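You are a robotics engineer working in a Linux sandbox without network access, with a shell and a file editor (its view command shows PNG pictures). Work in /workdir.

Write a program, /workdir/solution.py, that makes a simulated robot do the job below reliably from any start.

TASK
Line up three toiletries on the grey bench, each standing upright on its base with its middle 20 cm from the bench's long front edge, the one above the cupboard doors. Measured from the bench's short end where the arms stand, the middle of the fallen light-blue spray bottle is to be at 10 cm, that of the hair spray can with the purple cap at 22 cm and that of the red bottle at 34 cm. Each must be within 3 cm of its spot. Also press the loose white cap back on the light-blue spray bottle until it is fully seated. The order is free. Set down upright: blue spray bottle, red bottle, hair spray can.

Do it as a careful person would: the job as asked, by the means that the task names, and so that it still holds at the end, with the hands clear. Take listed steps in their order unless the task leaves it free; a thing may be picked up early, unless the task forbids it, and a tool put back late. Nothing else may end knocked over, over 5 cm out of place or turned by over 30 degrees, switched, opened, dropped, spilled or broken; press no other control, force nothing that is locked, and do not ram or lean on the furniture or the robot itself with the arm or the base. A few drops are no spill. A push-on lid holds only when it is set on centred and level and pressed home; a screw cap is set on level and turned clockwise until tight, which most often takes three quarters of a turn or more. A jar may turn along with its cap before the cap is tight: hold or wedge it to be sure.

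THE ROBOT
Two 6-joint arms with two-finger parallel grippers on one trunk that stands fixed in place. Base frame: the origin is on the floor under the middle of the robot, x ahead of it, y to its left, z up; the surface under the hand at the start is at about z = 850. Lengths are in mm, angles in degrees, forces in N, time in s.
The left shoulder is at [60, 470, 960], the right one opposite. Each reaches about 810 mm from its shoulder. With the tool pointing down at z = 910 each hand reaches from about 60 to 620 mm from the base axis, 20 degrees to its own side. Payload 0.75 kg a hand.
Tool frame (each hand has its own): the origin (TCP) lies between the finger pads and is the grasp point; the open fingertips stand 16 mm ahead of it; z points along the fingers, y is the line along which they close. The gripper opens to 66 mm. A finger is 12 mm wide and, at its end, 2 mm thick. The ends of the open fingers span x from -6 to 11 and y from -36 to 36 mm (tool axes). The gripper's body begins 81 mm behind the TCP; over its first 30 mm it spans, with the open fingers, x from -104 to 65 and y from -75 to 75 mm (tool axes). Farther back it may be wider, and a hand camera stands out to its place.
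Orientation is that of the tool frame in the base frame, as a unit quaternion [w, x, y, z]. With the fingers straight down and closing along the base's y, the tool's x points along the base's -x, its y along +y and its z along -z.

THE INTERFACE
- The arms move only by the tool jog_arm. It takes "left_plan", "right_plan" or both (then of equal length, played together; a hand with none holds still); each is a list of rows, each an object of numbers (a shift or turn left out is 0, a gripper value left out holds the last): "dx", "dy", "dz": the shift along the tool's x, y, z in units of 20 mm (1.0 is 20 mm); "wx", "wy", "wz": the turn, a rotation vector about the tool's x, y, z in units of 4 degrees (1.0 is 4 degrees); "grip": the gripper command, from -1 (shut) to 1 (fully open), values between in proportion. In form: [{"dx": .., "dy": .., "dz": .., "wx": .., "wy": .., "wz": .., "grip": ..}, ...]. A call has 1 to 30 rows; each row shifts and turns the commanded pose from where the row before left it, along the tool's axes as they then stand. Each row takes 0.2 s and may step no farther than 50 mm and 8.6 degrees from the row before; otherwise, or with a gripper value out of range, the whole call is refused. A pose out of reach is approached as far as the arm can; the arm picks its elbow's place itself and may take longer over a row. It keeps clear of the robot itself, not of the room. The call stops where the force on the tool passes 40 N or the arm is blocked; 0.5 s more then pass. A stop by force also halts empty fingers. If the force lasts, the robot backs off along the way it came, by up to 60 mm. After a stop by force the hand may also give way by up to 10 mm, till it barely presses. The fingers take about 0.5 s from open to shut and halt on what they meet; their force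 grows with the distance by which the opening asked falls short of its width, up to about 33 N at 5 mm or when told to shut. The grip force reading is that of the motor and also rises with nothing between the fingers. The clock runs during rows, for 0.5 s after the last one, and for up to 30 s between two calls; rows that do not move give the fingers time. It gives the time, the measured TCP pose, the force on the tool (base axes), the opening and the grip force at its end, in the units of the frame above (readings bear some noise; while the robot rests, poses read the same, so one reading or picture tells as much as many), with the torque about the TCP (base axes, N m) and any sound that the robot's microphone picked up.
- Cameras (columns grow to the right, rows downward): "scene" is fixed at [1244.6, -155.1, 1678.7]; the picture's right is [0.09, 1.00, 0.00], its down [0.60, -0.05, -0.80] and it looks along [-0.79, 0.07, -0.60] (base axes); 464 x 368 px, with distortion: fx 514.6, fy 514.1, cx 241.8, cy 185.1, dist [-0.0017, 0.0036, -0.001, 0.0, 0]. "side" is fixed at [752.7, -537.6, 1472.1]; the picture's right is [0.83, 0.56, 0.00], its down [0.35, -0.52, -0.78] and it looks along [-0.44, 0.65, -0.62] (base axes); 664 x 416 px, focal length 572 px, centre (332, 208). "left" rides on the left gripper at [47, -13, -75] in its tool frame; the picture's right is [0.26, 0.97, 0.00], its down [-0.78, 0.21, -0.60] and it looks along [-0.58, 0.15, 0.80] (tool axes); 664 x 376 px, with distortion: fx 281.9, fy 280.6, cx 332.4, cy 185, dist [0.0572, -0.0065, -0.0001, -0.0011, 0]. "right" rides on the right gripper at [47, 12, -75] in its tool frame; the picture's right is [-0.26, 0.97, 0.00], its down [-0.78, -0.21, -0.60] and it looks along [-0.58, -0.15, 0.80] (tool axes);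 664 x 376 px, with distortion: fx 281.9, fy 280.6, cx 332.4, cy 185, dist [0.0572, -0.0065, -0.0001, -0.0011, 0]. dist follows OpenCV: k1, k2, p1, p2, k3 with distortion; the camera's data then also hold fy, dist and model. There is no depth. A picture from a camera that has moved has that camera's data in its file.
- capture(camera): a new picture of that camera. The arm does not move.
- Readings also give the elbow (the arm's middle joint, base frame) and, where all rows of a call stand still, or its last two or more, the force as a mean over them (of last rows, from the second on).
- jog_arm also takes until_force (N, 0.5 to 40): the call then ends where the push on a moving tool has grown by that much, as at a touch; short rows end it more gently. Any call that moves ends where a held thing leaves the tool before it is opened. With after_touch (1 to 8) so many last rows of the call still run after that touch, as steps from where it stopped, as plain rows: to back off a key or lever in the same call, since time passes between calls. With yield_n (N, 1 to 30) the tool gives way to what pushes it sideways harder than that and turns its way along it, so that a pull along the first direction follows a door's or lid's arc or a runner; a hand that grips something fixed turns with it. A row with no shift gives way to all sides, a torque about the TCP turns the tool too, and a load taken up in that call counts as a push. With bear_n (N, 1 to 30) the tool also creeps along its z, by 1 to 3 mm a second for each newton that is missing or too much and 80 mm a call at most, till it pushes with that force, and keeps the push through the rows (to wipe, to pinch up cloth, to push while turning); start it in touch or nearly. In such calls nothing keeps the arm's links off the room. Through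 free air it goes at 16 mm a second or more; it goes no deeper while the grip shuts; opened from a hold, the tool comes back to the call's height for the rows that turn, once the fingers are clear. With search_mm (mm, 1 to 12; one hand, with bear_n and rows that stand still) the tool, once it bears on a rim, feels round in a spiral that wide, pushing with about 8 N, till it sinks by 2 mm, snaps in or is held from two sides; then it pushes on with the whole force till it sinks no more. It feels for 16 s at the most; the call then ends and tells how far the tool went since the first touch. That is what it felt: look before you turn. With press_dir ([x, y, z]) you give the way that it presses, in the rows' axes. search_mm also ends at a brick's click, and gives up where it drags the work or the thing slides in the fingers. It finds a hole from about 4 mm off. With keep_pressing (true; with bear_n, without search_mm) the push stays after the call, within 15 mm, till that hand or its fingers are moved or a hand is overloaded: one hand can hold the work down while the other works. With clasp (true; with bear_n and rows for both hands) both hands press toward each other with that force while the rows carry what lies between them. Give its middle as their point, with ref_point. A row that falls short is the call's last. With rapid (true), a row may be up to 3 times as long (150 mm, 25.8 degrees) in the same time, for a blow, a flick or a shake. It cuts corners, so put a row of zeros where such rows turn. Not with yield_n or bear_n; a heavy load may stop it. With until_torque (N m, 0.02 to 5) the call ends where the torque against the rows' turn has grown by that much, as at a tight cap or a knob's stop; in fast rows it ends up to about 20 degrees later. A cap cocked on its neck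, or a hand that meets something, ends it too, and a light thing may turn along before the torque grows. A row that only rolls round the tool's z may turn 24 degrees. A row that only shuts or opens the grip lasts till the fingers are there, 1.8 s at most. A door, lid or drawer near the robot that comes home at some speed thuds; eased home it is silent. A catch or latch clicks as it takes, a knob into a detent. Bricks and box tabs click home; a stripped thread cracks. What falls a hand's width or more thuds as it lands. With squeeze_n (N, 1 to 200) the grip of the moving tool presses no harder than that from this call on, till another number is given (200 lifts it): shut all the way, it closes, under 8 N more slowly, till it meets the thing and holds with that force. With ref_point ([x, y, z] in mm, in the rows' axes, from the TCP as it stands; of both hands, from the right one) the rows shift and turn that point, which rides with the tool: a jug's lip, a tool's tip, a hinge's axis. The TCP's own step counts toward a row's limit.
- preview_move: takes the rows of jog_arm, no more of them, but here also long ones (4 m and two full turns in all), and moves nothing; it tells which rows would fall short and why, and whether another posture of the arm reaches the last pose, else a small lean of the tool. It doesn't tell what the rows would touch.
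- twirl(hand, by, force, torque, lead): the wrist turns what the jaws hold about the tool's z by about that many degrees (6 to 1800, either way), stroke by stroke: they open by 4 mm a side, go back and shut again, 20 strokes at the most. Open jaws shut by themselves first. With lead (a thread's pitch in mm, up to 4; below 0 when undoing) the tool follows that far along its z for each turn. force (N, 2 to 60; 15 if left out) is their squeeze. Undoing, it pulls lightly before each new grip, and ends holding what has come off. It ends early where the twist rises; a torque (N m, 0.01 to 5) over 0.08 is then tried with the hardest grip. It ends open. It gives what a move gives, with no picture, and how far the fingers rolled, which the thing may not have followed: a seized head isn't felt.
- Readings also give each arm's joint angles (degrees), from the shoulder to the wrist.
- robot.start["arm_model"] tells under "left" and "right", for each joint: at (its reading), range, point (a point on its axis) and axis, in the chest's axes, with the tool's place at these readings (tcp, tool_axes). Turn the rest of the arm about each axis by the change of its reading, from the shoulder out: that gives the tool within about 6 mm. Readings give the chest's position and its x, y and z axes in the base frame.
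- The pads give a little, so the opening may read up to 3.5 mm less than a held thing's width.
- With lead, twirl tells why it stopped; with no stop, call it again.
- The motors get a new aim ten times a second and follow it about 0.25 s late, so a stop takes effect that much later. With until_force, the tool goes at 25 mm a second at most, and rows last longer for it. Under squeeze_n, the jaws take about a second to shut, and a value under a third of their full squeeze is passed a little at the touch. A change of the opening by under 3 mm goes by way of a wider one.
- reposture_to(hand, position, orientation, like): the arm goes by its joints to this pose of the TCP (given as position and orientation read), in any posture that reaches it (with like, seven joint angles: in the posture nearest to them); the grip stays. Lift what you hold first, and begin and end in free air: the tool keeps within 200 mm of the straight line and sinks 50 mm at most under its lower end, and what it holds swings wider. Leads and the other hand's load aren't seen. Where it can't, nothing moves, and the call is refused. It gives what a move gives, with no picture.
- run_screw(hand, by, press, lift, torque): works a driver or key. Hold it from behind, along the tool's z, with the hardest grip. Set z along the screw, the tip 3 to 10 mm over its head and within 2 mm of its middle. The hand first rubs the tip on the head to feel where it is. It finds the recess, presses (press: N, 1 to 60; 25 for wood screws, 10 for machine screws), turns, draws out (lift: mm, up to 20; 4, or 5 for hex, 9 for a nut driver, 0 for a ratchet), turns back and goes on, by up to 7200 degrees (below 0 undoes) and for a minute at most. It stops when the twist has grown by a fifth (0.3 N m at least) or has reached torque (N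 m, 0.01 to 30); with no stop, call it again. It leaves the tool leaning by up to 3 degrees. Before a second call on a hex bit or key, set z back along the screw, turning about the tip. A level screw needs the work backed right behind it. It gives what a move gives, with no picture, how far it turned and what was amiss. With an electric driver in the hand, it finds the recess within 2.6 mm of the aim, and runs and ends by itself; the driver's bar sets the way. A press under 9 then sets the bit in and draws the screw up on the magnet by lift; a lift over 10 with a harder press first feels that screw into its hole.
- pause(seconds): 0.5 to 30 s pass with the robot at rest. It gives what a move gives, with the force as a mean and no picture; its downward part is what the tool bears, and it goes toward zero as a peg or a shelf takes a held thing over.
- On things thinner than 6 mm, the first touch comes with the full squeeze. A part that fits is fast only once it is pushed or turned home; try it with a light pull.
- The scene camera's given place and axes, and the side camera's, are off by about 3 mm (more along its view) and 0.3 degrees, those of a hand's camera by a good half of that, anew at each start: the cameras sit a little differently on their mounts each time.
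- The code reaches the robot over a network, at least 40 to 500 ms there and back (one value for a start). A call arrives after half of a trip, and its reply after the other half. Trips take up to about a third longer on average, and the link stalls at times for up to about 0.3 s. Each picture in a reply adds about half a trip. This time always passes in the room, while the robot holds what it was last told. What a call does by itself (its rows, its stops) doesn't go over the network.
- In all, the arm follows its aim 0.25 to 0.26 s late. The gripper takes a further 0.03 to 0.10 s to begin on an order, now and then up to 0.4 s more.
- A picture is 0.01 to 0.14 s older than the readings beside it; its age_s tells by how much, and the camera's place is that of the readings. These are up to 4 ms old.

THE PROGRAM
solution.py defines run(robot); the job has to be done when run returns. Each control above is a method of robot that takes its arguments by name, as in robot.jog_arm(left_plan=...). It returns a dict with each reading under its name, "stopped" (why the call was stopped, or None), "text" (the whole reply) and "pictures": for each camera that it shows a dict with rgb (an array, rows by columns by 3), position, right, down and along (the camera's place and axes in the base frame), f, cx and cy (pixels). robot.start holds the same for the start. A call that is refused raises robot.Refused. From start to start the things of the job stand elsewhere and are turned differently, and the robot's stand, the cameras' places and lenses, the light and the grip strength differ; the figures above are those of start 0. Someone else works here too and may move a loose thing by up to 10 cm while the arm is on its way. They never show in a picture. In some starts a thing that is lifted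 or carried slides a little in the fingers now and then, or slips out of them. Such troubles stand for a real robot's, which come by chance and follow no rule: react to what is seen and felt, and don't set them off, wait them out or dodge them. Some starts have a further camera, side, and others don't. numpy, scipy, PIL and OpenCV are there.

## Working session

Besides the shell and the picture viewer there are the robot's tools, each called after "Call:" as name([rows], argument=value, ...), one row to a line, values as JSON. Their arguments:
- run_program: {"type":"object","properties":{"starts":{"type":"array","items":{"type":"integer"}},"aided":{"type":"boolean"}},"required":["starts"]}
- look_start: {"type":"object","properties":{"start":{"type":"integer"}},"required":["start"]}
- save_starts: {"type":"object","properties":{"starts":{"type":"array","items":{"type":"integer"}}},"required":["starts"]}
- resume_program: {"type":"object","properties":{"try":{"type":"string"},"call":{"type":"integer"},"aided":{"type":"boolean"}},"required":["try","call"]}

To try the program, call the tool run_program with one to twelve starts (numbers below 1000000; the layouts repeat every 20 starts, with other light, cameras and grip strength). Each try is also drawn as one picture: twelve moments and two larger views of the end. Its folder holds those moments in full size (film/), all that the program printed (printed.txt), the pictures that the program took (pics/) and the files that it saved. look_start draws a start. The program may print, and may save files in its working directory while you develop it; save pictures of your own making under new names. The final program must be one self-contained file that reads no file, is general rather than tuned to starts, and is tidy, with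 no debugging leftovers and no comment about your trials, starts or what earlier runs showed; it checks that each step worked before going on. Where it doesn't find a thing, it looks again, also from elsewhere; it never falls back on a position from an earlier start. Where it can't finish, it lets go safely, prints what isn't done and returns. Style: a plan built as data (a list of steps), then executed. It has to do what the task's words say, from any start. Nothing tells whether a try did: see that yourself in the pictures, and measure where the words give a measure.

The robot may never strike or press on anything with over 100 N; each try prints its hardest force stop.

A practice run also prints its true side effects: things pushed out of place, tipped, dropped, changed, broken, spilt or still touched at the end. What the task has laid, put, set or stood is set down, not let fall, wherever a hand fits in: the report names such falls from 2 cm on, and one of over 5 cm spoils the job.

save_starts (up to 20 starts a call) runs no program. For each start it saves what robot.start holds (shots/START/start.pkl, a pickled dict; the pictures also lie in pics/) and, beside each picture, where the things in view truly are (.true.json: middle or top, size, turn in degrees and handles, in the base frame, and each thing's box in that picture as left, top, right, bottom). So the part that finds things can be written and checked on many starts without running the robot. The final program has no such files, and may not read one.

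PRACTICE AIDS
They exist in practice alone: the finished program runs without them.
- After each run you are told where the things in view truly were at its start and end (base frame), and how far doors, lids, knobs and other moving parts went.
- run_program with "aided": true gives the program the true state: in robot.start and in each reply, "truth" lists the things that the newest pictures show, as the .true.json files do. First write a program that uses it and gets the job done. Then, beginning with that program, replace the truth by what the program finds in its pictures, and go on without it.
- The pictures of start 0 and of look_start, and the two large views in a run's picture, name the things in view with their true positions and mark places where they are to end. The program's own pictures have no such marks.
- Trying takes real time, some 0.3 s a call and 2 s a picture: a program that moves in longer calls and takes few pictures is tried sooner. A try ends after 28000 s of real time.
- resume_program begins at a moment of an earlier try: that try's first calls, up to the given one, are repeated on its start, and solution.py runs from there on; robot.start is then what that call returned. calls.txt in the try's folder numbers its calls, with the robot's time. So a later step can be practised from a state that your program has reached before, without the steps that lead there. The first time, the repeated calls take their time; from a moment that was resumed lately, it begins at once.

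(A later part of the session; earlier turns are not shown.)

View /tmp/m.png

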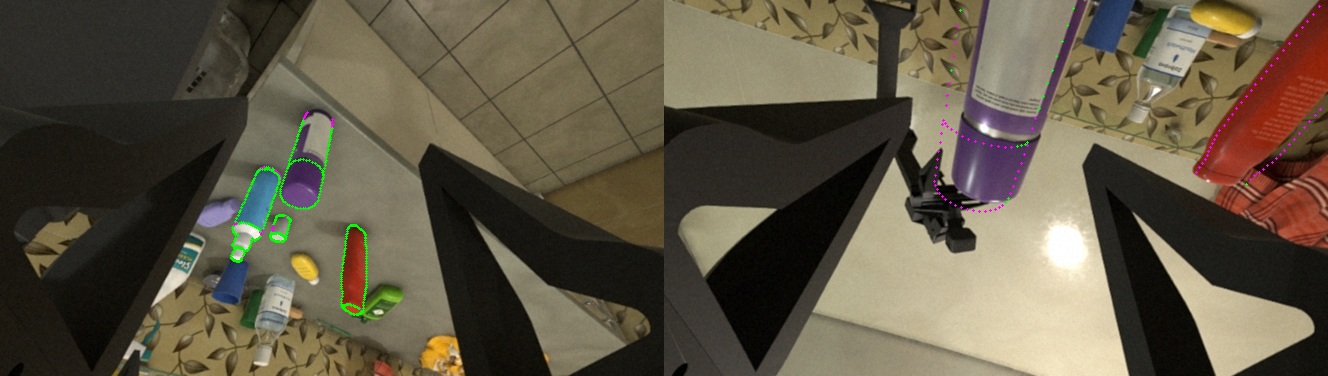

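```bash
cd /workdir && wc -l dev/p*.py solution.py && cat dev/build.sh && cat dev/p6_job.py
```

```text
   226 dev/p1_geom.py
   142 dev/p2_shapes.py
   463 dev/p3_vision.py
   209 dev/p4_plan.py
   247 dev/p5_arm.py
   303 dev/p6_job.py
  1673 solution.py
  3263 total
cd /workdir
cat dev/p[0-9]_*.py > dev/lib.py
if [ "$1" = dev ]; then cat dev/lib.py dev/hooks.py > solution.py; fi
if [ "$1" = final ]; then cp dev/lib.py solution.py; fi
# ---------------------------------------------------------------- the job

LOOKOUTS = [{"right": ((300, -228, 1160), 58, 84), "left": ((300, 222, 1150), -65, 84)},
            {"right": ((210, -122, 1160), 25, 72), "left": ((215, 180, 1150), -45, 86)},
            {"right": ((430, -300, 1160), 80, 78), "left": ((430, 260, 1150), -85, 78)}]
EASY_POSTURE = np.array([0.0, 0.0, 90.0, 0.0, 60.0, 0.0])
FOUND = 0.5
ROUNDS = 15


def clamped(in_hand):
    """How a thing sits once the fingers have shut on it: midway between them, its axis along the pads."""
    axis = in_hand[:3, 2]
    pivot = in_hand[:3, 3] - (in_hand[:3, 3] @ axis) * axis
    return shifted(turned(in_hand, turn_between(axis, unit(axis * (1, 0, 1))), pivot), (0.0, -pivot[1], 0.0))


class Job:
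    """Keeps what is known about the bench, and carries out the steps of a plan."""

    def __init__(self, robot):
        self.robot = robot
        self.arms = {hand: Arm(robot, hand) for hand in ("right", "left")}
        self.fixed = [camera for camera in ("scene", "side") if camera in robot.start["pictures"]]
        self.camera_poses, self.parked = {}, {}
        self.things, self.bench, self.planner = the_things(), None, None
        self.arm, self.transfer, self.picked_from = None, None, None

    # looking

    def view(self, camera):
        picture = self.robot.capture(camera=camera)["pictures"][camera]
        parts = [part for arm in self.arms.values()
                 for part in arm.kin.parts(arm.posture + arm.offsets, arm.tool, arm.opening)]
        arm = self.arms.get(camera)
        view = View(picture, parts, arm and arm.reading)
        if arm:
            view.expected, view.doubt = arm.tool @ inverse(arm.reading) @ view.given, arm.doubt
        elif camera in self.camera_poses:
            view.expected, view.doubt = self.camera_poses[camera], view.doubt / 10
        view.pose, view.camera = view.expected.copy(), camera
        return view

    def keep_cameras(self, views):
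        for view in views:
            if view.camera in self.arms:
                self.arms[view.camera].sighted(view.tool)
            else:
                self.camera_poses[view.camera] = view.pose.copy()

    def others(self, thing):
        return [other for other in self.things.values() if other is not thing and other.pose is not None]

    def glance(self):
        """Update the things that the fixed cameras show, so that the arms can keep clear of them."""
        views = [self.view(camera) for camera in self.fixed]
        for thing in self.things.values():
            pose, quality = search(views, thing, [other for other in self.others(thing) if other.resting])
            if quality > FOUND:
                thing.pose, thing.resting = pose, True

    def survey(self):
        """Find all the things and the bench, from one lookout after another if need be."""
        for lookout in LOOKOUTS:
            for arm in self.arms.values():
                self.park(arm, lookout)
            missing = self.find_things([self.view(camera) for camera in self.fixed],
                                       [self.view(hand) for hand in self.arms])
            if not missing:
                return
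        raise Setback("can't find the " + " and the ".join(missing))

    def find_things(self, fixed, moving):
        found = []
        for views in (fixed, fixed + moving):
            for thing in self.things.values():
                others = [other for other in found if other is not thing]
                if thing in found and overall_support(views, thing, others) > FOUND + 0.1:
                    continue
                pose, quality = search(views, thing, others)
                found = others + [thing] * (quality > FOUND)
                if quality > FOUND:
                    thing.pose, thing.resting = pose, True
            if views is fixed and found:
                fit(fixed, found)
                for view in moving:
                    follow_in_hand_view(view, [thing.copy_at(thing.pose.copy()) for thing in found])
            if found:
                fit(fixed + moving, found)
        missing = [thing.name for thing in self.things.values() if thing not in found]
        if len(found) >= 3:
            self.keep_cameras(fixed + moving)
            self.bench = self.bench or find_bench(fixed + moving, found)
        if self.bench is None:
            return missing + ["bench's edges"]
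        self.bench.find_clutter(fixed + moving, found)
        self.planner = Planner(self.arms, self.bench)
        return missing

    def check_undisturbed(self):
        views = [self.view(camera) for camera in self.fixed]
        for thing in self.things.values():
            others = self.others(thing)
            here = overall_support(views, thing, others)
            if thing.resting and here < FOUND + 0.1:
                pose, quality = search(views, thing, others)
                if quality > max(FOUND, here + 0.1) and np.linalg.norm(thing.copy_at(pose).middle - thing.middle) > 10:
                    thing.pose = pose
                    raise Setback(f"the {thing.name} has been moved")

    def sight(self, arm, thing, view=None):
        """Find out with the hand's camera where the hand truly is. Tells whether the thing showed."""
        view = view or self.view(arm.hand)
        trial = thing.copy_at(thing.pose.copy())
        others = [other.copy_at(other.pose.copy()) for other in self.others(thing) if other.resting]
        in_front = [arm.held] * bool(arm.held)
        follow_in_hand_view(view, [trial] + others, in_front)
        share, length = support(view, trial, others + in_front)
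        if share < (0.2 if arm.held else 0.4) or length < 60:
            return False
        thing.pose = trial.pose
        arm.sighted(view.tool)
        return True

    def sight_held(self, arm, view=None):
        """Find out where the held thing is: the cap with the hand's own camera, a bottle with all the others."""
        trial = arm.held.copy_at(arm.held.pose.copy())
        if trial.shape is CAP:
            quality = follow_held([view or self.view(arm.hand)], trial, [], np.array([5, 5, 8, 5, 5, 5.0]), 8.0)
        else:
            views = [self.view(camera) for camera in [*self.fixed, *self.arms] if camera != arm.hand]
            quality = follow_held(views, trial, self.others(arm.held), np.array([5, 5, 7, 8, 8, 8.0]), 14.0)
        if quality > 0.35:
            arm.in_hand, arm.held.pose = inverse(arm.tool) @ trial.pose, trial.pose

    def sight_cap_on_bottle(self, arm):
        """Sight the held cap and the bottle under it in one picture. Tells whether the bottle showed."""
        view = self.view(arm.hand)
        self.sight_held(arm, view)
        showed = self.sight(arm, self.things["spray"], view)
        arm.held.pose = arm.tool @ arm.in_hand
        return showed

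    # moving

    def obstacles(self, arm):
        things = [thing for thing in self.things.values() if thing.pose is not None and thing is not arm.held]
        return things + [other for other in self.arms.values() if other is not arm] + [self.bench] * bool(self.bench)

    def park(self, arm, lookout):
        if self.parked.get(arm.hand) is not lookout:
            position, yaw, pitch = lookout[arm.hand]
            self.parked[arm.hand] = None
            arm.travel(make_pose(aim(yaw, pitch), position), self.obstacles(arm), like=EASY_POSTURE, step=40.0)
            self.parked[arm.hand] = lookout

    def holding_upright(self, arm, base, near=None):
        """The tool pose, near the given or the planned one, that holds the thing upright with its base at this point."""
        pose = (self.transfer.target @ self.transfer.grasp if near is None else near) @ arm.in_hand
        return make_pose(turn_between(pose[:3, 2], UP) @ pose[:3, :3], base) @ inverse(arm.in_hand)

    def let_go(self, arm):
        thing, arm.held = arm.held, None
        thing.resting = True
        arm.take_posture(arm.reading, arm.posture)
        arm.open_to(arm.opening + 6, rows=3)
        arm.open_to(FULL_OPENING)
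        arm.slide(backed_off(arm.tool), within=15.0, step=12.0)

    def stand(self, arm, spot):
        """From just over the spot: make the held thing plumb, lower it till the bench bears it, and let go."""
        thing = arm.held
        for _ in range(3):
            self.sight_held(arm)
            tilt, height = angle_between(thing.axis, UP), thing.at(0.0)[2] - BENCH_Z
            arm.slide(self.holding_upright(arm, spot + np.clip(height, 3.0, 14.0) * UP, arm.tool), within=2.5)
            if tilt < 3.0:
                break
        arm.press(3.0, rows=10)
        thing.pose = thing.standing(*thing.pose[:2, 3], heading(thing.pose[:3, 0]))
        self.let_go(arm)

    def seat_cap(self, arm):
        """Lower the cap over the neck and press. Tells whether it went home."""
        cap, bottle = arm.held, self.things["spray"]
        if not self.sight_cap_on_bottle(arm):
            raise Setback(f"the {bottle.name} isn't where it was")
        for height, within in ((CAP_HOVER - 4, 2.0), (28.0, 1.2), (25.0, 1.2)):
            arm.slide(self.holding_upright(arm, bottle.at(CAP_SEAT + height)), within, step=4.0)
            self.sight_cap_on_bottle(arm)
        for force in (4.0, 12.0, 20.0):
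            snapped = "snap" in str(arm.press(force, rows=12).get("heard"))
            self.sight_cap_on_bottle(arm)
            if snapped or cap.at(0.0)[2] > bottle.at(CAP_SEAT)[2] + 15.0:
                break
        arm.press(3.0, rows=8)
        return snapped

    # steps

    def pick(self, step):
        thing = self.things[step.thing]
        self.transfer = self.planner.transfer(self.things, step.thing, step.spot, step.yaw)
        if self.transfer is None:
            raise Setback(f"no grasp on the {thing.name}")
        arm = self.arm = self.arms[self.transfer.hand]
        grasp = self.transfer.grasp
        self.parked[arm.hand] = None
        arm.travel(backed_off(thing.pose @ grasp, BACK_OFF + 8), self.obstacles(arm), like=self.transfer.posture)
        self.check_undisturbed()
        for distance, within in ((BACK_OFF - 14, 3.0), (0.0, 2.0)):
            if not self.sight(arm, thing):
                raise Setback(f"the {thing.name} isn't where it was")
            arm.slide(backed_off(thing.pose @ grasp, distance), within)
        if self.sight(arm, thing):
            arm.slide(thing.pose @ grasp, within=3.0)
        arm.open_to(0.0, rows=2)
        self.picked_from = thing.pose
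        arm.held, arm.in_hand, thing.resting = thing, clamped(inverse(arm.tool) @ thing.pose), False
        arm.check_grip()
        arm.slide(shifted(arm.tool, LIFT * UP), within=6.0)
        self.sight_held(arm)
        if arm.grip_height > grasp[2, 3] + 14.0:
            raise Setback(f"the {thing.name} has slid in the fingers")

    def set_down(self, step):
        self.arm.travel(self.holding_upright(self.arm, step.spot + LIFT * UP), self.obstacles(self.arm),
                        like=self.transfer.end_posture, step=22.0)
        self.stand(self.arm, step.spot)

    def check_stands(self, step):
        self.survey()
        thing = self.things[step.thing]
        if not thing.upright or np.linalg.norm((thing.middle - step.spot)[:2]) > CLOSE_ENOUGH:
            raise Setback(f"the {thing.name} doesn't stand where it should")

    def press_on(self, step):
        arm, bottle = self.arm, self.things["spray"]
        arm.travel(self.holding_upright(arm, bottle.at(CAP_SEAT + CAP_HOVER + 6)), self.obstacles(arm),
                   like=self.transfer.end_posture, step=22.0)
        self.check_undisturbed()
        for _ in range(3):
            if self.seat_cap(arm):
                self.let_go(arm)
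                bottle.shape = CAPPED
                del self.things["cap"]
                return
            arm.take_posture(arm.reading, arm.posture)
            arm.slide(shifted(arm.tool, (bottle.at(CAP_SEAT + CAP_HOVER) - arm.held.at(0.0)) * UP), within=6.0)
        raise Setback("the cap doesn't snap on")

    def check_cap(self, step):
        self.survey()

    # after a setback

    def put_back(self, arm):
        """Set the held thing down: where it is if the bench is free there, else where it came from."""
        thing = arm.held
        below = np.append(thing.pose[:2, 3], BENCH_Z)
        free = all(other.distance(below + 20.0 * UP[None])[0] > thing.shape.radius + 8.0 for other in self.others(thing))
        try:
            if not (thing.upright and free and min(self.bench.measure(below)[:2]) > 25.0):
                tool = self.picked_from @ inverse(arm.in_hand)
                arm.travel(shifted(tool, LIFT * UP), self.obstacles(arm), like=self.transfer.posture, step=22.0)
            if thing.upright:
                self.stand(arm, np.append(thing.pose[:2, 3], BENCH_Z))
        except Setback as setback:
            print("While putting back:", setback)
        if arm.held:
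            arm.press(3.0, rows=20)
            self.let_go(arm)

    def clear_hands(self):
        """Leave both hands empty, open and drawn back from whatever they were at."""
        for arm in self.arms.values():
            if arm.held:
                self.put_back(arm)
            elif arm is self.arm and not self.parked.get(arm.hand):
                arm.open_to(FULL_OPENING)
                arm.slide(backed_off(arm.tool, 40.0), within=15.0, step=12.0)
        self.arm = None
        self.glance()

    def left_to_do(self):
        return [thing.name for key, thing in self.things.items()
                if not (self.planner and thing.resting and thing.pose is not None and self.planner.in_place(key, thing))]


def run(robot):
    job = Job(robot)
    for _ in range(ROUNDS):
        try:
            job.clear_hands()
            job.survey()
            plan = job.planner.plan(job.things)
            for step in plan:
                getattr(job, step.action)(step)
            if not plan or not job.left_to_do():
                break
        except (Setback, robot.Refused) as setback:
            print("Setback:", setback)
    print("Not done: " + ", ".join(job.left_to_do()) if job.left_to_do() else "Done.")
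```

```bash
cd /workdir && cat dev/p4_plan.py dev/p5_arm.py
```

```text
# ---------------------------------------------------------------- choosing grasps and places

SPOTS = {"spray": (100.0, 200.0), "can": (220.0, 200.0), "red": (340.0, 200.0)}
CLOSE_ENOUGH = 17.0
BACK_OFF = 60.0
LIFT = 30.0
CAP_HOVER = 52.0
UNDONE_COST = 200.0
DETOUR_COST = 7.0

Hold = namedtuple("Hold", "pitch height cost spins")
Transfer = namedtuple("Transfer", "cost hand grasp posture end_posture target")
Step = namedtuple("Step", "action thing spot yaw")

ALL_ROUND = dict.fromkeys(range(0, 360, 15), 0.0)
ACROSS_THIN = {side + turn: abs(turn) / 5.0 for side in (0, 180) for turn in (-15, 0, 15)}
ACROSS_WIDE = {90: 0.0, 270: 0.0}
HOLDS = {
    "spray": [Hold(pitch, height, cost + pitch / 80, ALL_ROUND)
              for pitch in (0, 10, 25, 45) for height, cost in ((82, 0.0), (94, 0.0), (108, 2.5))],
    "can": [Hold(pitch, height, cost + abs(pitch - 35) / 40, ALL_ROUND)
            for pitch in (5, 20, 35, 50) for height, cost in ((86, 0.0), (100, 1.5))],
    "red": [Hold(pitch, height, cost + abs(pitch - 35) / 40, ACROSS_THIN)
            for pitch in (10, 22, 35, 50) for height, cost in ((96, 0.0), (110, 1.0), (125, 4.0))]
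           + [Hold(pitch, 153, 22.0, ACROSS_WIDE) for pitch in (0, 15, 30, 50)],
    "cap": [Hold(pitch, 33, abs(pitch - 72) / 10, ALL_ROUND) for pitch in (36, 56, 64, 72, 80)],
}


def backed_off(tool, distance=BACK_OFF):
    return shifted(tool, -distance * tool[:3, 2])


def shortfall(value, enough, scale):
    return (np.maximum(enough - value, 0.0) / scale) ** 2


class Stances:
    """Many tool poses at one place, each with a cost for reach and for nearness to things."""

    def __init__(self, arms, bench, own, tools, rise):
        """tools: (hand, tool pose, cost, label). The hand has to back off from each and to rise by rise."""
        self.hands, self.tools, self.labels, self.postures, costs, points = [], [], [], [], [], []
        for hand, tool, cost, label in tools:
            arm, idle = arms[hand].kin, [other for name, other in arms.items() if name != hand]
            around = [backed_off(tool), shifted(tool, rise * UP)]
            spare = min(arm.spare_reach(pose) for pose in [tool] + around)
            if spare < 8.0:
                continue
            for q in arm.postures(tool, 6.0):
                near = [arm.nearest_posture(pose, q, 5.0) for pose in around]
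                if any(other is None or np.abs(other - q).max() > 40 for other in near):
                    continue
                links, fingers = arm.points(q, FULL_OPENING)
                swept = np.vstack([links, fingers, *arm.points(near[0], FULL_OPENING)])
                room = min(*(body.distance(swept).min() for body in [bench, *idle]), links[:, 2].min() - BENCH_Z + 8.0,
                           min(thing.distance(links).min() for thing in own) + 15.0)
                if room < 12.0:
                    continue
                joint_room = min(np.minimum(p - arm.limits[:, 0], arm.limits[:, 1] - p).min() for p in [q] + near)
                costs.append(cost + shortfall(room, 36.0, 9.0) + shortfall(spare, 45.0, 12.0)
                             + shortfall(joint_room, 20.0, 8.0) + shortfall(abs(q[4]), 25.0, 9.0)
                             + shortfall(-abs(q[3]), -100.0, 30.0))
                for column, value in zip((self.hands, self.tools, self.labels, self.postures, points),
                                         (hand, tool, label, q, swept.astype(np.float32))):
                    column.append(value)
        self.base_costs, self.points, self.rooms = np.array(costs), np.array(points), {}

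    def costs(self, obstacles):
        room = np.full(len(self.base_costs), 1e3)
        for thing in obstacles if len(room) else ():
            key = thing.pose.tobytes()
            if key not in self.rooms:
                self.rooms[key] = thing.distance(self.points.reshape(-1, 3)).reshape(len(room), -1).min(axis=1)
            room = np.minimum(room, self.rooms[key])
        return np.where(room < 9.0, np.inf, self.base_costs + shortfall(room, 36.0, 7.0))


class Planner:
    """Finds the order of the moves, and for each the hand and the grasp."""

    def __init__(self, arms, bench):
        self.arms, self.bench, self.stances = arms, bench, {}

    def goal(self, key):
        return self.bench.spot(*SPOTS[key])

    def in_place(self, key, thing, tolerance=CLOSE_ENOUGH):
        return key in SPOTS and thing.upright and np.linalg.norm((thing.middle - self.goal(key))[:2]) < tolerance

    def grasps(self, key, thing):
        """Tool poses on the thing, from above if it lies, with the fingertips clear of the bench."""
        for index, hold in enumerate(HOLDS[key]):
            spins = hold.spins
            if not thing.upright:
                above = heading(-thing.pose[2, :2])
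                spins = {above + lean: abs(lean) / 8.0 for lean in (-14, -7, 0, 7, 14)} if thing.shape.round else spins
            for spin, cost in spins.items():
                tool = thing.pose @ make_pose(aim(spin, hold.pitch), (0.0, 0.0, hold.height))
                tips = apply(tool, [(x, y, 16.0) for x in (-6, 7) for y in (-35, 35)])
                lack = BENCH_Z + 5.0 - tips[:, 2].min()
                if lack > 0:
                    if lack > -9.0 * tool[2, 2]:
                        continue
                    tool = backed_off(tool, lack / -tool[2, 2])
                for hand in self.arms:
                    yield hand, tool, hold.cost + cost, (index, spin)

    def picks(self, key, thing):
        name = key, thing.pose.tobytes()
        if name not in self.stances:
            self.stances[name] = Stances(self.arms, self.bench, [thing], self.grasps(key, thing), LIFT)
        return self.stances[name]

    def places(self, key, thing, spot, under):
        name = key, "to", spot.tobytes()
        if name not in self.stances:
            tools = [(hand, make_pose(aim(yaw, hold.pitch), spot + hold.height * UP), 0.0, (index, yaw))
                     for hand in self.arms for index, hold in enumerate(HOLDS[key]) for yaw in ALL_ROUND
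                     if not under or hold.pitch > 50]
            own = [thing.copy_at(make_pose(np.eye(3), spot)), *under]
            self.stances[name] = Stances(self.arms, self.bench, own, tools, CAP_HOVER if under else LIFT)
        return self.stances[name]

    def transfer(self, things, key, spot, yaw=None):
        """The best way to take a thing and stand it at the spot (the cap on the bottle, with no spot)."""
        thing, others = things[key], [other for name, other in things.items() if name != key]
        under = [] if spot is not None else [things["spray"]]
        spot = under[0].at(CAP_SEAT) if under else spot
        beside = [other for other in others if other not in under]
        column = spot + np.linspace(10.0, thing.shape.height, 8)[:, None] * UP
        if any(other.distance(column).min() < thing.shape.radius + 12.0 for other in beside):
            return None
        picks, places = self.picks(key, thing), self.places(key, thing, spot, under)
        if not picks.labels or not places.labels:
            return None
        first, second = np.array(picks.labels), np.array(places.labels)
        yaws = second[:, 1] - first[:, 1:]
        fitting = (first[:, :1] == second[:, 0]) & (np.array(picks.hands)[:, None] == np.array(places.hands))
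        if yaw is not None:
            fitting &= np.abs(wrap(2 * (yaws - yaw))) < 16
        swing = np.abs(np.array(picks.postures)[:, None] - np.array(places.postures))[..., [3, 5]].max(axis=-1)
        costs = np.where(fitting, picks.costs(others)[:, None] + places.costs(beside) + (swing / 90.0) ** 2, np.inf)
        i, j = np.unravel_index(np.argmin(costs), costs.shape)
        if not np.isfinite(costs[i, j]):
            return None
        return Transfer(costs[i, j], picks.hands[i], inverse(thing.pose) @ picks.tools[i], picks.postures[i],
                        places.postures[j], make_pose(about_z(yaws[i, j]), spot))

    def resting_spots(self, things, key):
        """Free places, well inside the bench's edges, where a thing may stand for a while."""
        others = [other for name, other in things.items() if name != key]
        here = things[key].middle
        grid = np.array([self.bench.spot(end, front) for end in range(60, 420, 20) for front in range(60, 380, 20)])
        room = np.min([other.distance(grid + 20 * UP) for other in others] + [self.bench.distance(grid)], axis=0)
        taken = np.min([np.linalg.norm(grid - self.goal(name), axis=1) for name in SPOTS if name != key], axis=0)
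        reach = np.linalg.norm(grid - self.arms["right"].kin.shoulder, axis=1)
        costs = (shortfall(room, 110.0, 25.0) + shortfall(taken, 110.0, 25.0) + shortfall(-reach, -660.0, 30.0)
                 + np.linalg.norm(grid - here, axis=1) / 150.0)
        spots = []
        for index in np.argsort(costs):
            if len(spots) < 4 and room[index] > 50 and all(np.linalg.norm(grid[index] - spot) > 70 for spot in spots):
                spots.append(grid[index])
        return spots

    def cheapest(self, things, detours, known):
        """The cost and the moves (key, spot, yaw) of the best way on, with at most so many of the detours."""
        state = tuple((key, thing.pose[:3, 3].round().tobytes(), round(heading(thing.pose[:3, 0]) % 180) * (not thing.shape.round))
                      for key, thing in things.items()) + (bool(detours),)
        if state in known:
            return known[state]
        undone = [key for key, thing in things.items() if not self.in_place(key, thing)]
        moves = [((key, self.goal(key), None), False) for key in undone if key != "cap"]
        if "cap" in undone and "spray" not in undone:
            moves.append((("cap", None, None), False))
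        best = UNDONE_COST * len(undone), []
        for move, detour in moves + [(move, True) for move in detours if undone and move[0] in things]:
            key, spot, yaw = move
            transfer = self.transfer(things, *move)
            if transfer is None or transfer.cost + detour * DETOUR_COST >= best[0]:
                continue
            after = dict(things)
            if spot is None:
                del after["cap"]
            else:
                after[key] = things[key].copy_at(make_pose(about_z(yaw or 0.0), spot))
            cost, rest = self.cheapest(after, [] if detour else detours, known)
            cost += transfer.cost + detour * DETOUR_COST
            if cost < best[0]:
                best = cost, [move] + rest
        known[state] = best
        return best

    def plan(self, things):
        """The steps that are left to do, as far as a way is found."""
        self.stances.clear()
        known = {}
        cost, moves = self.cheapest(things, [], known)
        if cost > 3 * DETOUR_COST:
            detours = [(key, spot, yaw) for key, thing in things.items() for spot in self.resting_spots(things, key)
                       for yaw in ([None] if thing.shape.round else range(0, 180, 30))]
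            cost, moves = self.cheapest(things, detours, known)
        steps = []
        for key, spot, yaw in moves:
            actions = ("pick", "press_on", "check_cap") if spot is None else ("pick", "set_down", "check_stands")
            steps += [Step(action, key, spot, yaw) for action in actions]
        return steps


# ---------------------------------------------------------------- moving an arm

class Setback(Exception):
    """A step didn't work or the bench has changed: look again and make a new plan."""


def way_points(kin, start, goal, load):
    """Postures that a path may pass through; with a load, many keep it just above the bench."""
    chance = np.random.default_rng(0)
    nodes = [start, goal]
    for share in np.linspace(0.0, 1.0, 7):
        q = start + share * (goal - start)
        tool = kin.tool(q)
        inward = unit((kin.shoulder - tool[:3, 3]) * (1, 1, 0))
        level = BENCH_Z + LIFT + 5 - apply(tool, load)[:, 2].min() if len(load) else 0.0
        shifts = [rise * UP + pull * inward for rise, pull in ((level, 0), (60, 30), (130, 40), (220, 80))]
        shifts += [np.append(chance.normal(0.0, 60.0, 2), rise) for rise in (level, level, level, level, 80.0, 160.0)]
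        if share in (0.0, 1.0):
            shifts += [rise * UP - back * tool[:3, 2] for rise in (0, 50, 120) for back in (50, 110)] + [50 * UP]
        nodes += [kin.nearest_posture(shifted(tool, shift), q) for shift in shifts]
        nodes.append(np.clip(q + (0, -25, -10, 0, 0, 0), kin.limits[:, 0] + 6, kin.limits[:, 1] - 6))
    return np.array([q for q in nodes if q is not None])


def find_path(nodes, judge):
    """The cheapest way from the first posture to the second; judge(postures) gives clearances and tolls."""
    rooms, tolls = judge(nodes)
    least = min(16.0, rooms[:2].min() - 2.0)
    nodes, tolls = nodes[rooms > least], tolls[rooms > least]
    lengths = np.linalg.norm((nodes[:, None] - nodes) * (9, 8, 6, 2, 3.5, 2), axis=-1)
    costs, tried = lengths * (1 + np.minimum(tolls[:, None], tolls)) + 40.0, np.zeros(lengths.shape, bool)
    for attempt in range(1000):
        total, before = dijkstra(np.where(np.isfinite(costs), costs, 0.0), indices=0, return_predecessors=True)
        if not np.isfinite(total[1]):
            break
        route = [1]
        while route[0]:
            route.insert(0, before[route[0]])
        fresh = [(i, j) for i, j in zip(route, route[1:]) if not tried[i, j]]
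        if not fresh:
            return nodes[route]
        for i, j in fresh:
            rooms, tolls = judge(np.linspace(nodes[i], nodes[j], 2 + int(lengths[i, j] / 20)))
            cost = lengths[i, j] * (1 + tolls.mean()) + 40.0
            costs[i, j] = costs[j, i] = cost if rooms.min() > least else np.inf
            tried[i, j] = tried[j, i] = True
        costs[~tried] *= 1.01
    return None


class Arm:
    """One arm: its readings, the pose it was told to take, and how far its readings are off."""

    FINE = np.array([0.06, 0.12, 0.15, 0.25, 0.25, 0.4])
    JOINT_DOUBT = np.array([1.0, 0.7, 0.6, 2.2, 1.3, 2.5])
    SIGHTING_DOUBT = np.array([0.7] * 3 + [3.0] * 3)

    def __init__(self, robot, hand):
        self.robot, self.hand = robot, hand
        self.kin = Kinematics(robot.start["arm_model"][hand], robot.start["chest position"])
        self.held, self.in_hand = None, None
        self.offsets, self.unexplained, self.sightings, self.sighted_at = np.zeros(6), np.zeros(6), [], None
        self.take_readings(robot.start)
        self.command = self.reading.copy()

    def take_readings(self, reply):
        w, x, y, z = reply[self.hand + "_orientation"]
        self.reading = make_pose(Rotation.from_quat([x, y, z, w]).as_matrix(), reply[self.hand + "_position"])
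        self.posture = np.array(reply[self.hand + "_joint angles"])[Kinematics.MOVING]
        self.opening = reply[self.hand + "_opening"]
        self.error = self.error_at(self.posture)
        if self.held:
            self.held.pose = self.tool @ self.in_hand

    @property
    def tool(self):
        """Where the hand truly is, as far as the pictures have shown."""
        return displaced(self.reading, self.error)

    @property
    def grip_height(self):
        """How far from its base the held thing is gripped."""
        return -self.in_hand[:3, 3] @ self.in_hand[:3, 2]

    def sighted(self, tool):
        """Take in where the hand was seen, and explain what can be by offsets of the joints."""
        self.error, self.sighted_at = difference(tool, self.reading), self.reading.copy()
        self.sightings = [(q, error) for q, error in self.sightings if np.abs(q - self.posture).max() > 25]
        self.sightings.append((self.posture, self.error))
        rows = np.vstack([self.kin.jacobian(q) / self.SIGHTING_DOUBT[:, None] for q, _ in self.sightings])
        errors = np.concatenate([error / self.SIGHTING_DOUBT for _, error in self.sightings])
        self.offsets = np.linalg.solve(rows.T @ rows + np.diag(self.JOINT_DOUBT ** -2.0), rows.T @ errors)
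        self.unexplained = self.error - self.kin.jacobian(self.posture) @ self.offsets

    def strangeness(self, q):
        """From 0 where the hand was last sighted to 1 far from there."""
        distance, angle = (1e3, 0.0) if self.sighted_at is None else gap(self.kin.tool(q), self.sighted_at)
        return min(1.0, distance / 250 + angle / 50)

    def error_at(self, q):
        return self.kin.jacobian(q) @ self.offsets + self.unexplained * (1.0 - self.strangeness(q) ** 3)

    @property
    def doubt(self):
        """How far off the hand may be."""
        return np.array([3.0] * 3 + [7.0 if self.sightings else 10.0] * 3) * min(1.0, 0.1 + self.strangeness(self.posture))

    def distance(self, points):
        """About how far the points keep from this arm."""
        _, fore, tool = self.kin.frames(self.posture)
        joints = [self.kin.shoulder, fore[:3, 3], apply(tool, (0, 0, -200)), apply(tool, (0, 0, -100)), tool[:3, 3]]
        gaps = []
        for a, b, radius in zip(joints, joints[1:], (75.0, 45.0, 100.0, 60.0)):
            share = np.clip((points - a) @ (b - a) / np.sum((b - a) ** 2), 0.0, 1.0)
            gaps.append(np.linalg.norm(points - a - share[:, None] * (b - a), axis=1) - radius)
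        return np.min(gaps, axis=0)

    def joints_for(self, pose, near):
        """The joints for a pose as it would be read; just out of reach, the hand leans toward the shoulder."""
        lack = 4.0 - self.kin.spare_reach(pose)
        if lack > 0:
            back = -self.kin.TOOL * pose[:3, 2]
            inward = unit(self.kin.shoulder - pose[:3, 3] - back)
            pose = turned(pose, turn_between(unit(back), unit(back + min(1.5 * lack, 25.0) * inward)), pose[:3, 3])
            pose = shifted(pose, max(3.0 - self.kin.spare_reach(pose), 0.0) * inward)
        q = self.kin.nearest_posture(pose, near, 0.0)
        if q is None:
            raise Setback(f"the {self.hand} arm can't reach its aim")
        return q

    def friction(self, q, way):
        """How far the command has to lead each joint for it to move that way (0: to rest easily)."""
        tool = self.kin.tool(q)
        lever = np.linalg.norm((apply(tool, (0, 0, -110)) - self.kin.shoulder)[:2]) / 550
        backward = np.array([-0.22, -0.4 - 1.4 * lever, -0.65, -0.25, -0.25, -0.25])
        forward = np.array([0.15, 0.3, 0.05, 0.2, 0.35, 0.2])
        return (forward + backward) / 2 + way * (forward - backward) / 2

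    def jog(self, rows, **options):
        reply = self.robot.jog_arm(**{self.hand + "_plan": rows}, **options)
        self.take_readings(reply)
        if reply["stopped"]:
            self.command = self.reading.copy()
        return reply

    def follow(self, postures):
        """Lead the commanded pose through the postures. Tells whether it got to the end."""
        rows = []
        for q in postures:
            for pose in straight_line(self.command, self.kin.tool(q), 45.0, 8.0):
                step = inverse(self.command) @ pose
                values = np.r_[step[:3, 3] / 20, rotation_vector(step[:3, :3]) / 4]
                rows.append(dict(zip(("dx", "dy", "dz", "wx", "wy", "wz"), map(float, values))))
                self.command = pose
        for first in range(0, len(rows), 30):
            stopped = self.jog(rows[first:first + 30])["stopped"]
            self.check_grip()
            if stopped and self.kin.spare_reach(self.reading) > 60:
                raise Setback(f"the {self.hand} arm was stopped")
            if stopped:
                return False
        return True

    def slide(self, tool, within=1.5, step=8.0, tries=4):
        """Go straight to a pose nearby, pushing each joint through its friction till the readings agree."""
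        for _ in range(tries):
            wanted = displaced(tool, -self.error)
            miss = difference(wanted, self.reading)
            if np.linalg.norm(miss * (1.2, 1.2, 1.2, 1.0, 1.0, 0.5)) < within:
                return
            line = [self.joints_for(self.reading, self.posture)]
            for pose in straight_line(self.reading, wanted, step, step / 3):
                line.append(self.joints_for(pose, line[-1]))
            if np.abs(np.diff(line, axis=0)).max() > 60:
                raise Setback(f"the {self.hand} wrist is at a limit")
            lead, postures = self.joints_for(self.command, line[0]) - line[0], []
            for before, q in zip(line, line[1:]):
                way = np.sign(q - before) * (np.abs(line[-1] - line[0]) > min(within, 2.0) * self.FINE)
                edge = self.friction(q, way)
                resting = np.clip(lead, self.friction(q, -0.6), self.friction(q, 0.6))
                lead = np.where(way == 0, resting, edge + way * np.clip(way * (lead - edge), 0.0, 1.0))
                postures.append(q + lead)
            self.follow(postures + postures[-1:])

    def travel(self, tool, obstacles, like=None, step=30.0):
        """Go to a pose by way of the joints, clear of the obstacles (each has a distance method)."""
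        load = apply(self.in_hand, self.held.shape.hull) if self.held else np.empty((0, 3))

        def judge(postures):
            points = np.array([np.vstack([*self.kin.points(q, self.opening), apply(self.kin.tool(q), load)])
                               for q in postures + self.offsets])
            flat = points.reshape(-1, 3)
            gaps = [flat[:, 2] - BENCH_Z + 16.0] + [obstacle.distance(flat) for obstacle in obstacles]
            rooms = np.min(gaps, axis=0).reshape(len(points), -1).min(axis=1)
            drop = points[:, -len(load):, 2].min(axis=1) - BENCH_Z if len(load) else 0.0
            stretch = shortfall(postures[:, 2], 45.0, 12.0)
            return rooms, shortfall(rooms, 45.0, 9.0) + stretch + 2.0 * ramp(drop, 40.0, 80.0)

        goal = self.joints_for(tool, self.posture if like is None else like)
        goal = self.joints_for(displaced(tool, -self.error_at(goal)), goal)
        for _ in range(4):
            route = find_path(way_points(self.kin, self.posture, goal, load), judge)
            if route is None:
                raise Setback(f"no free way for the {self.hand} arm")
            postures = []
            for a, b in zip(route, route[1:]):
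                probes = [self.kin.tool(q) for q in np.linspace(a, b, 9)]
                distance, angle = np.max([gap(p, q) for p, q in zip(probes, probes[1:])], axis=0) * 8
                count = math.ceil(max(distance, 5 * angle, 4 * np.abs(b - a).max(), 1.0) / step)
                way = np.clip(b - a, -1.0, 1.0)
                postures += [q + self.friction(q, way) for q in [*np.linspace(a, b, count + 1)[1:], b]]
            if self.follow(postures):
                if np.abs(self.posture - goal).max() > 45 and abs(goal[4]) > 15:
                    self.take_posture(self.kin.tool(goal), goal)
                if np.all(np.array(gap(self.reading, self.kin.tool(goal))) < (25.0, 10.0)):
                    return
                self.take_posture(self.reading, self.posture)
        raise Setback(f"the {self.hand} arm doesn't get to its aim")

    def take_posture(self, pose, q):
        """Command a pose outright, with the joints near q."""
        x, y, z, w = Rotation.from_matrix(pose[:3, :3]).as_quat().tolist()
        try:
            reply = self.robot.reposture_to(hand=self.hand, position=pose[:3, 3].tolist(), orientation=[w, x, y, z],
                                            like=np.insert(q, 2, 0.0).tolist())
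        except self.robot.Refused:
            self.command = self.reading.copy()
            return
        self.take_readings(reply)
        self.command = self.reading.copy() if reply["stopped"] else pose.copy()

    def press(self, force, rows):
        """Go down until the hand bears on something with this force."""
        reply = self.jog([{"dx": 0.0}] * rows, bear_n=force, press_dir=(-self.tool[2, :3]).tolist())
        self.command = self.reading.copy()
        self.check_grip()
        return reply

    def open_to(self, opening, rows=1):
        self.jog([{"grip": float(np.clip(2 * opening / FULL_OPENING - 1, -1, 1))}] * rows)

    def check_grip(self):
        if self.held and self.opening < 2 * self.held.shape.thin - 12:
            thing, self.held = self.held, None
            raise Setback(f"the {thing.name} isn't in the fingers")
```

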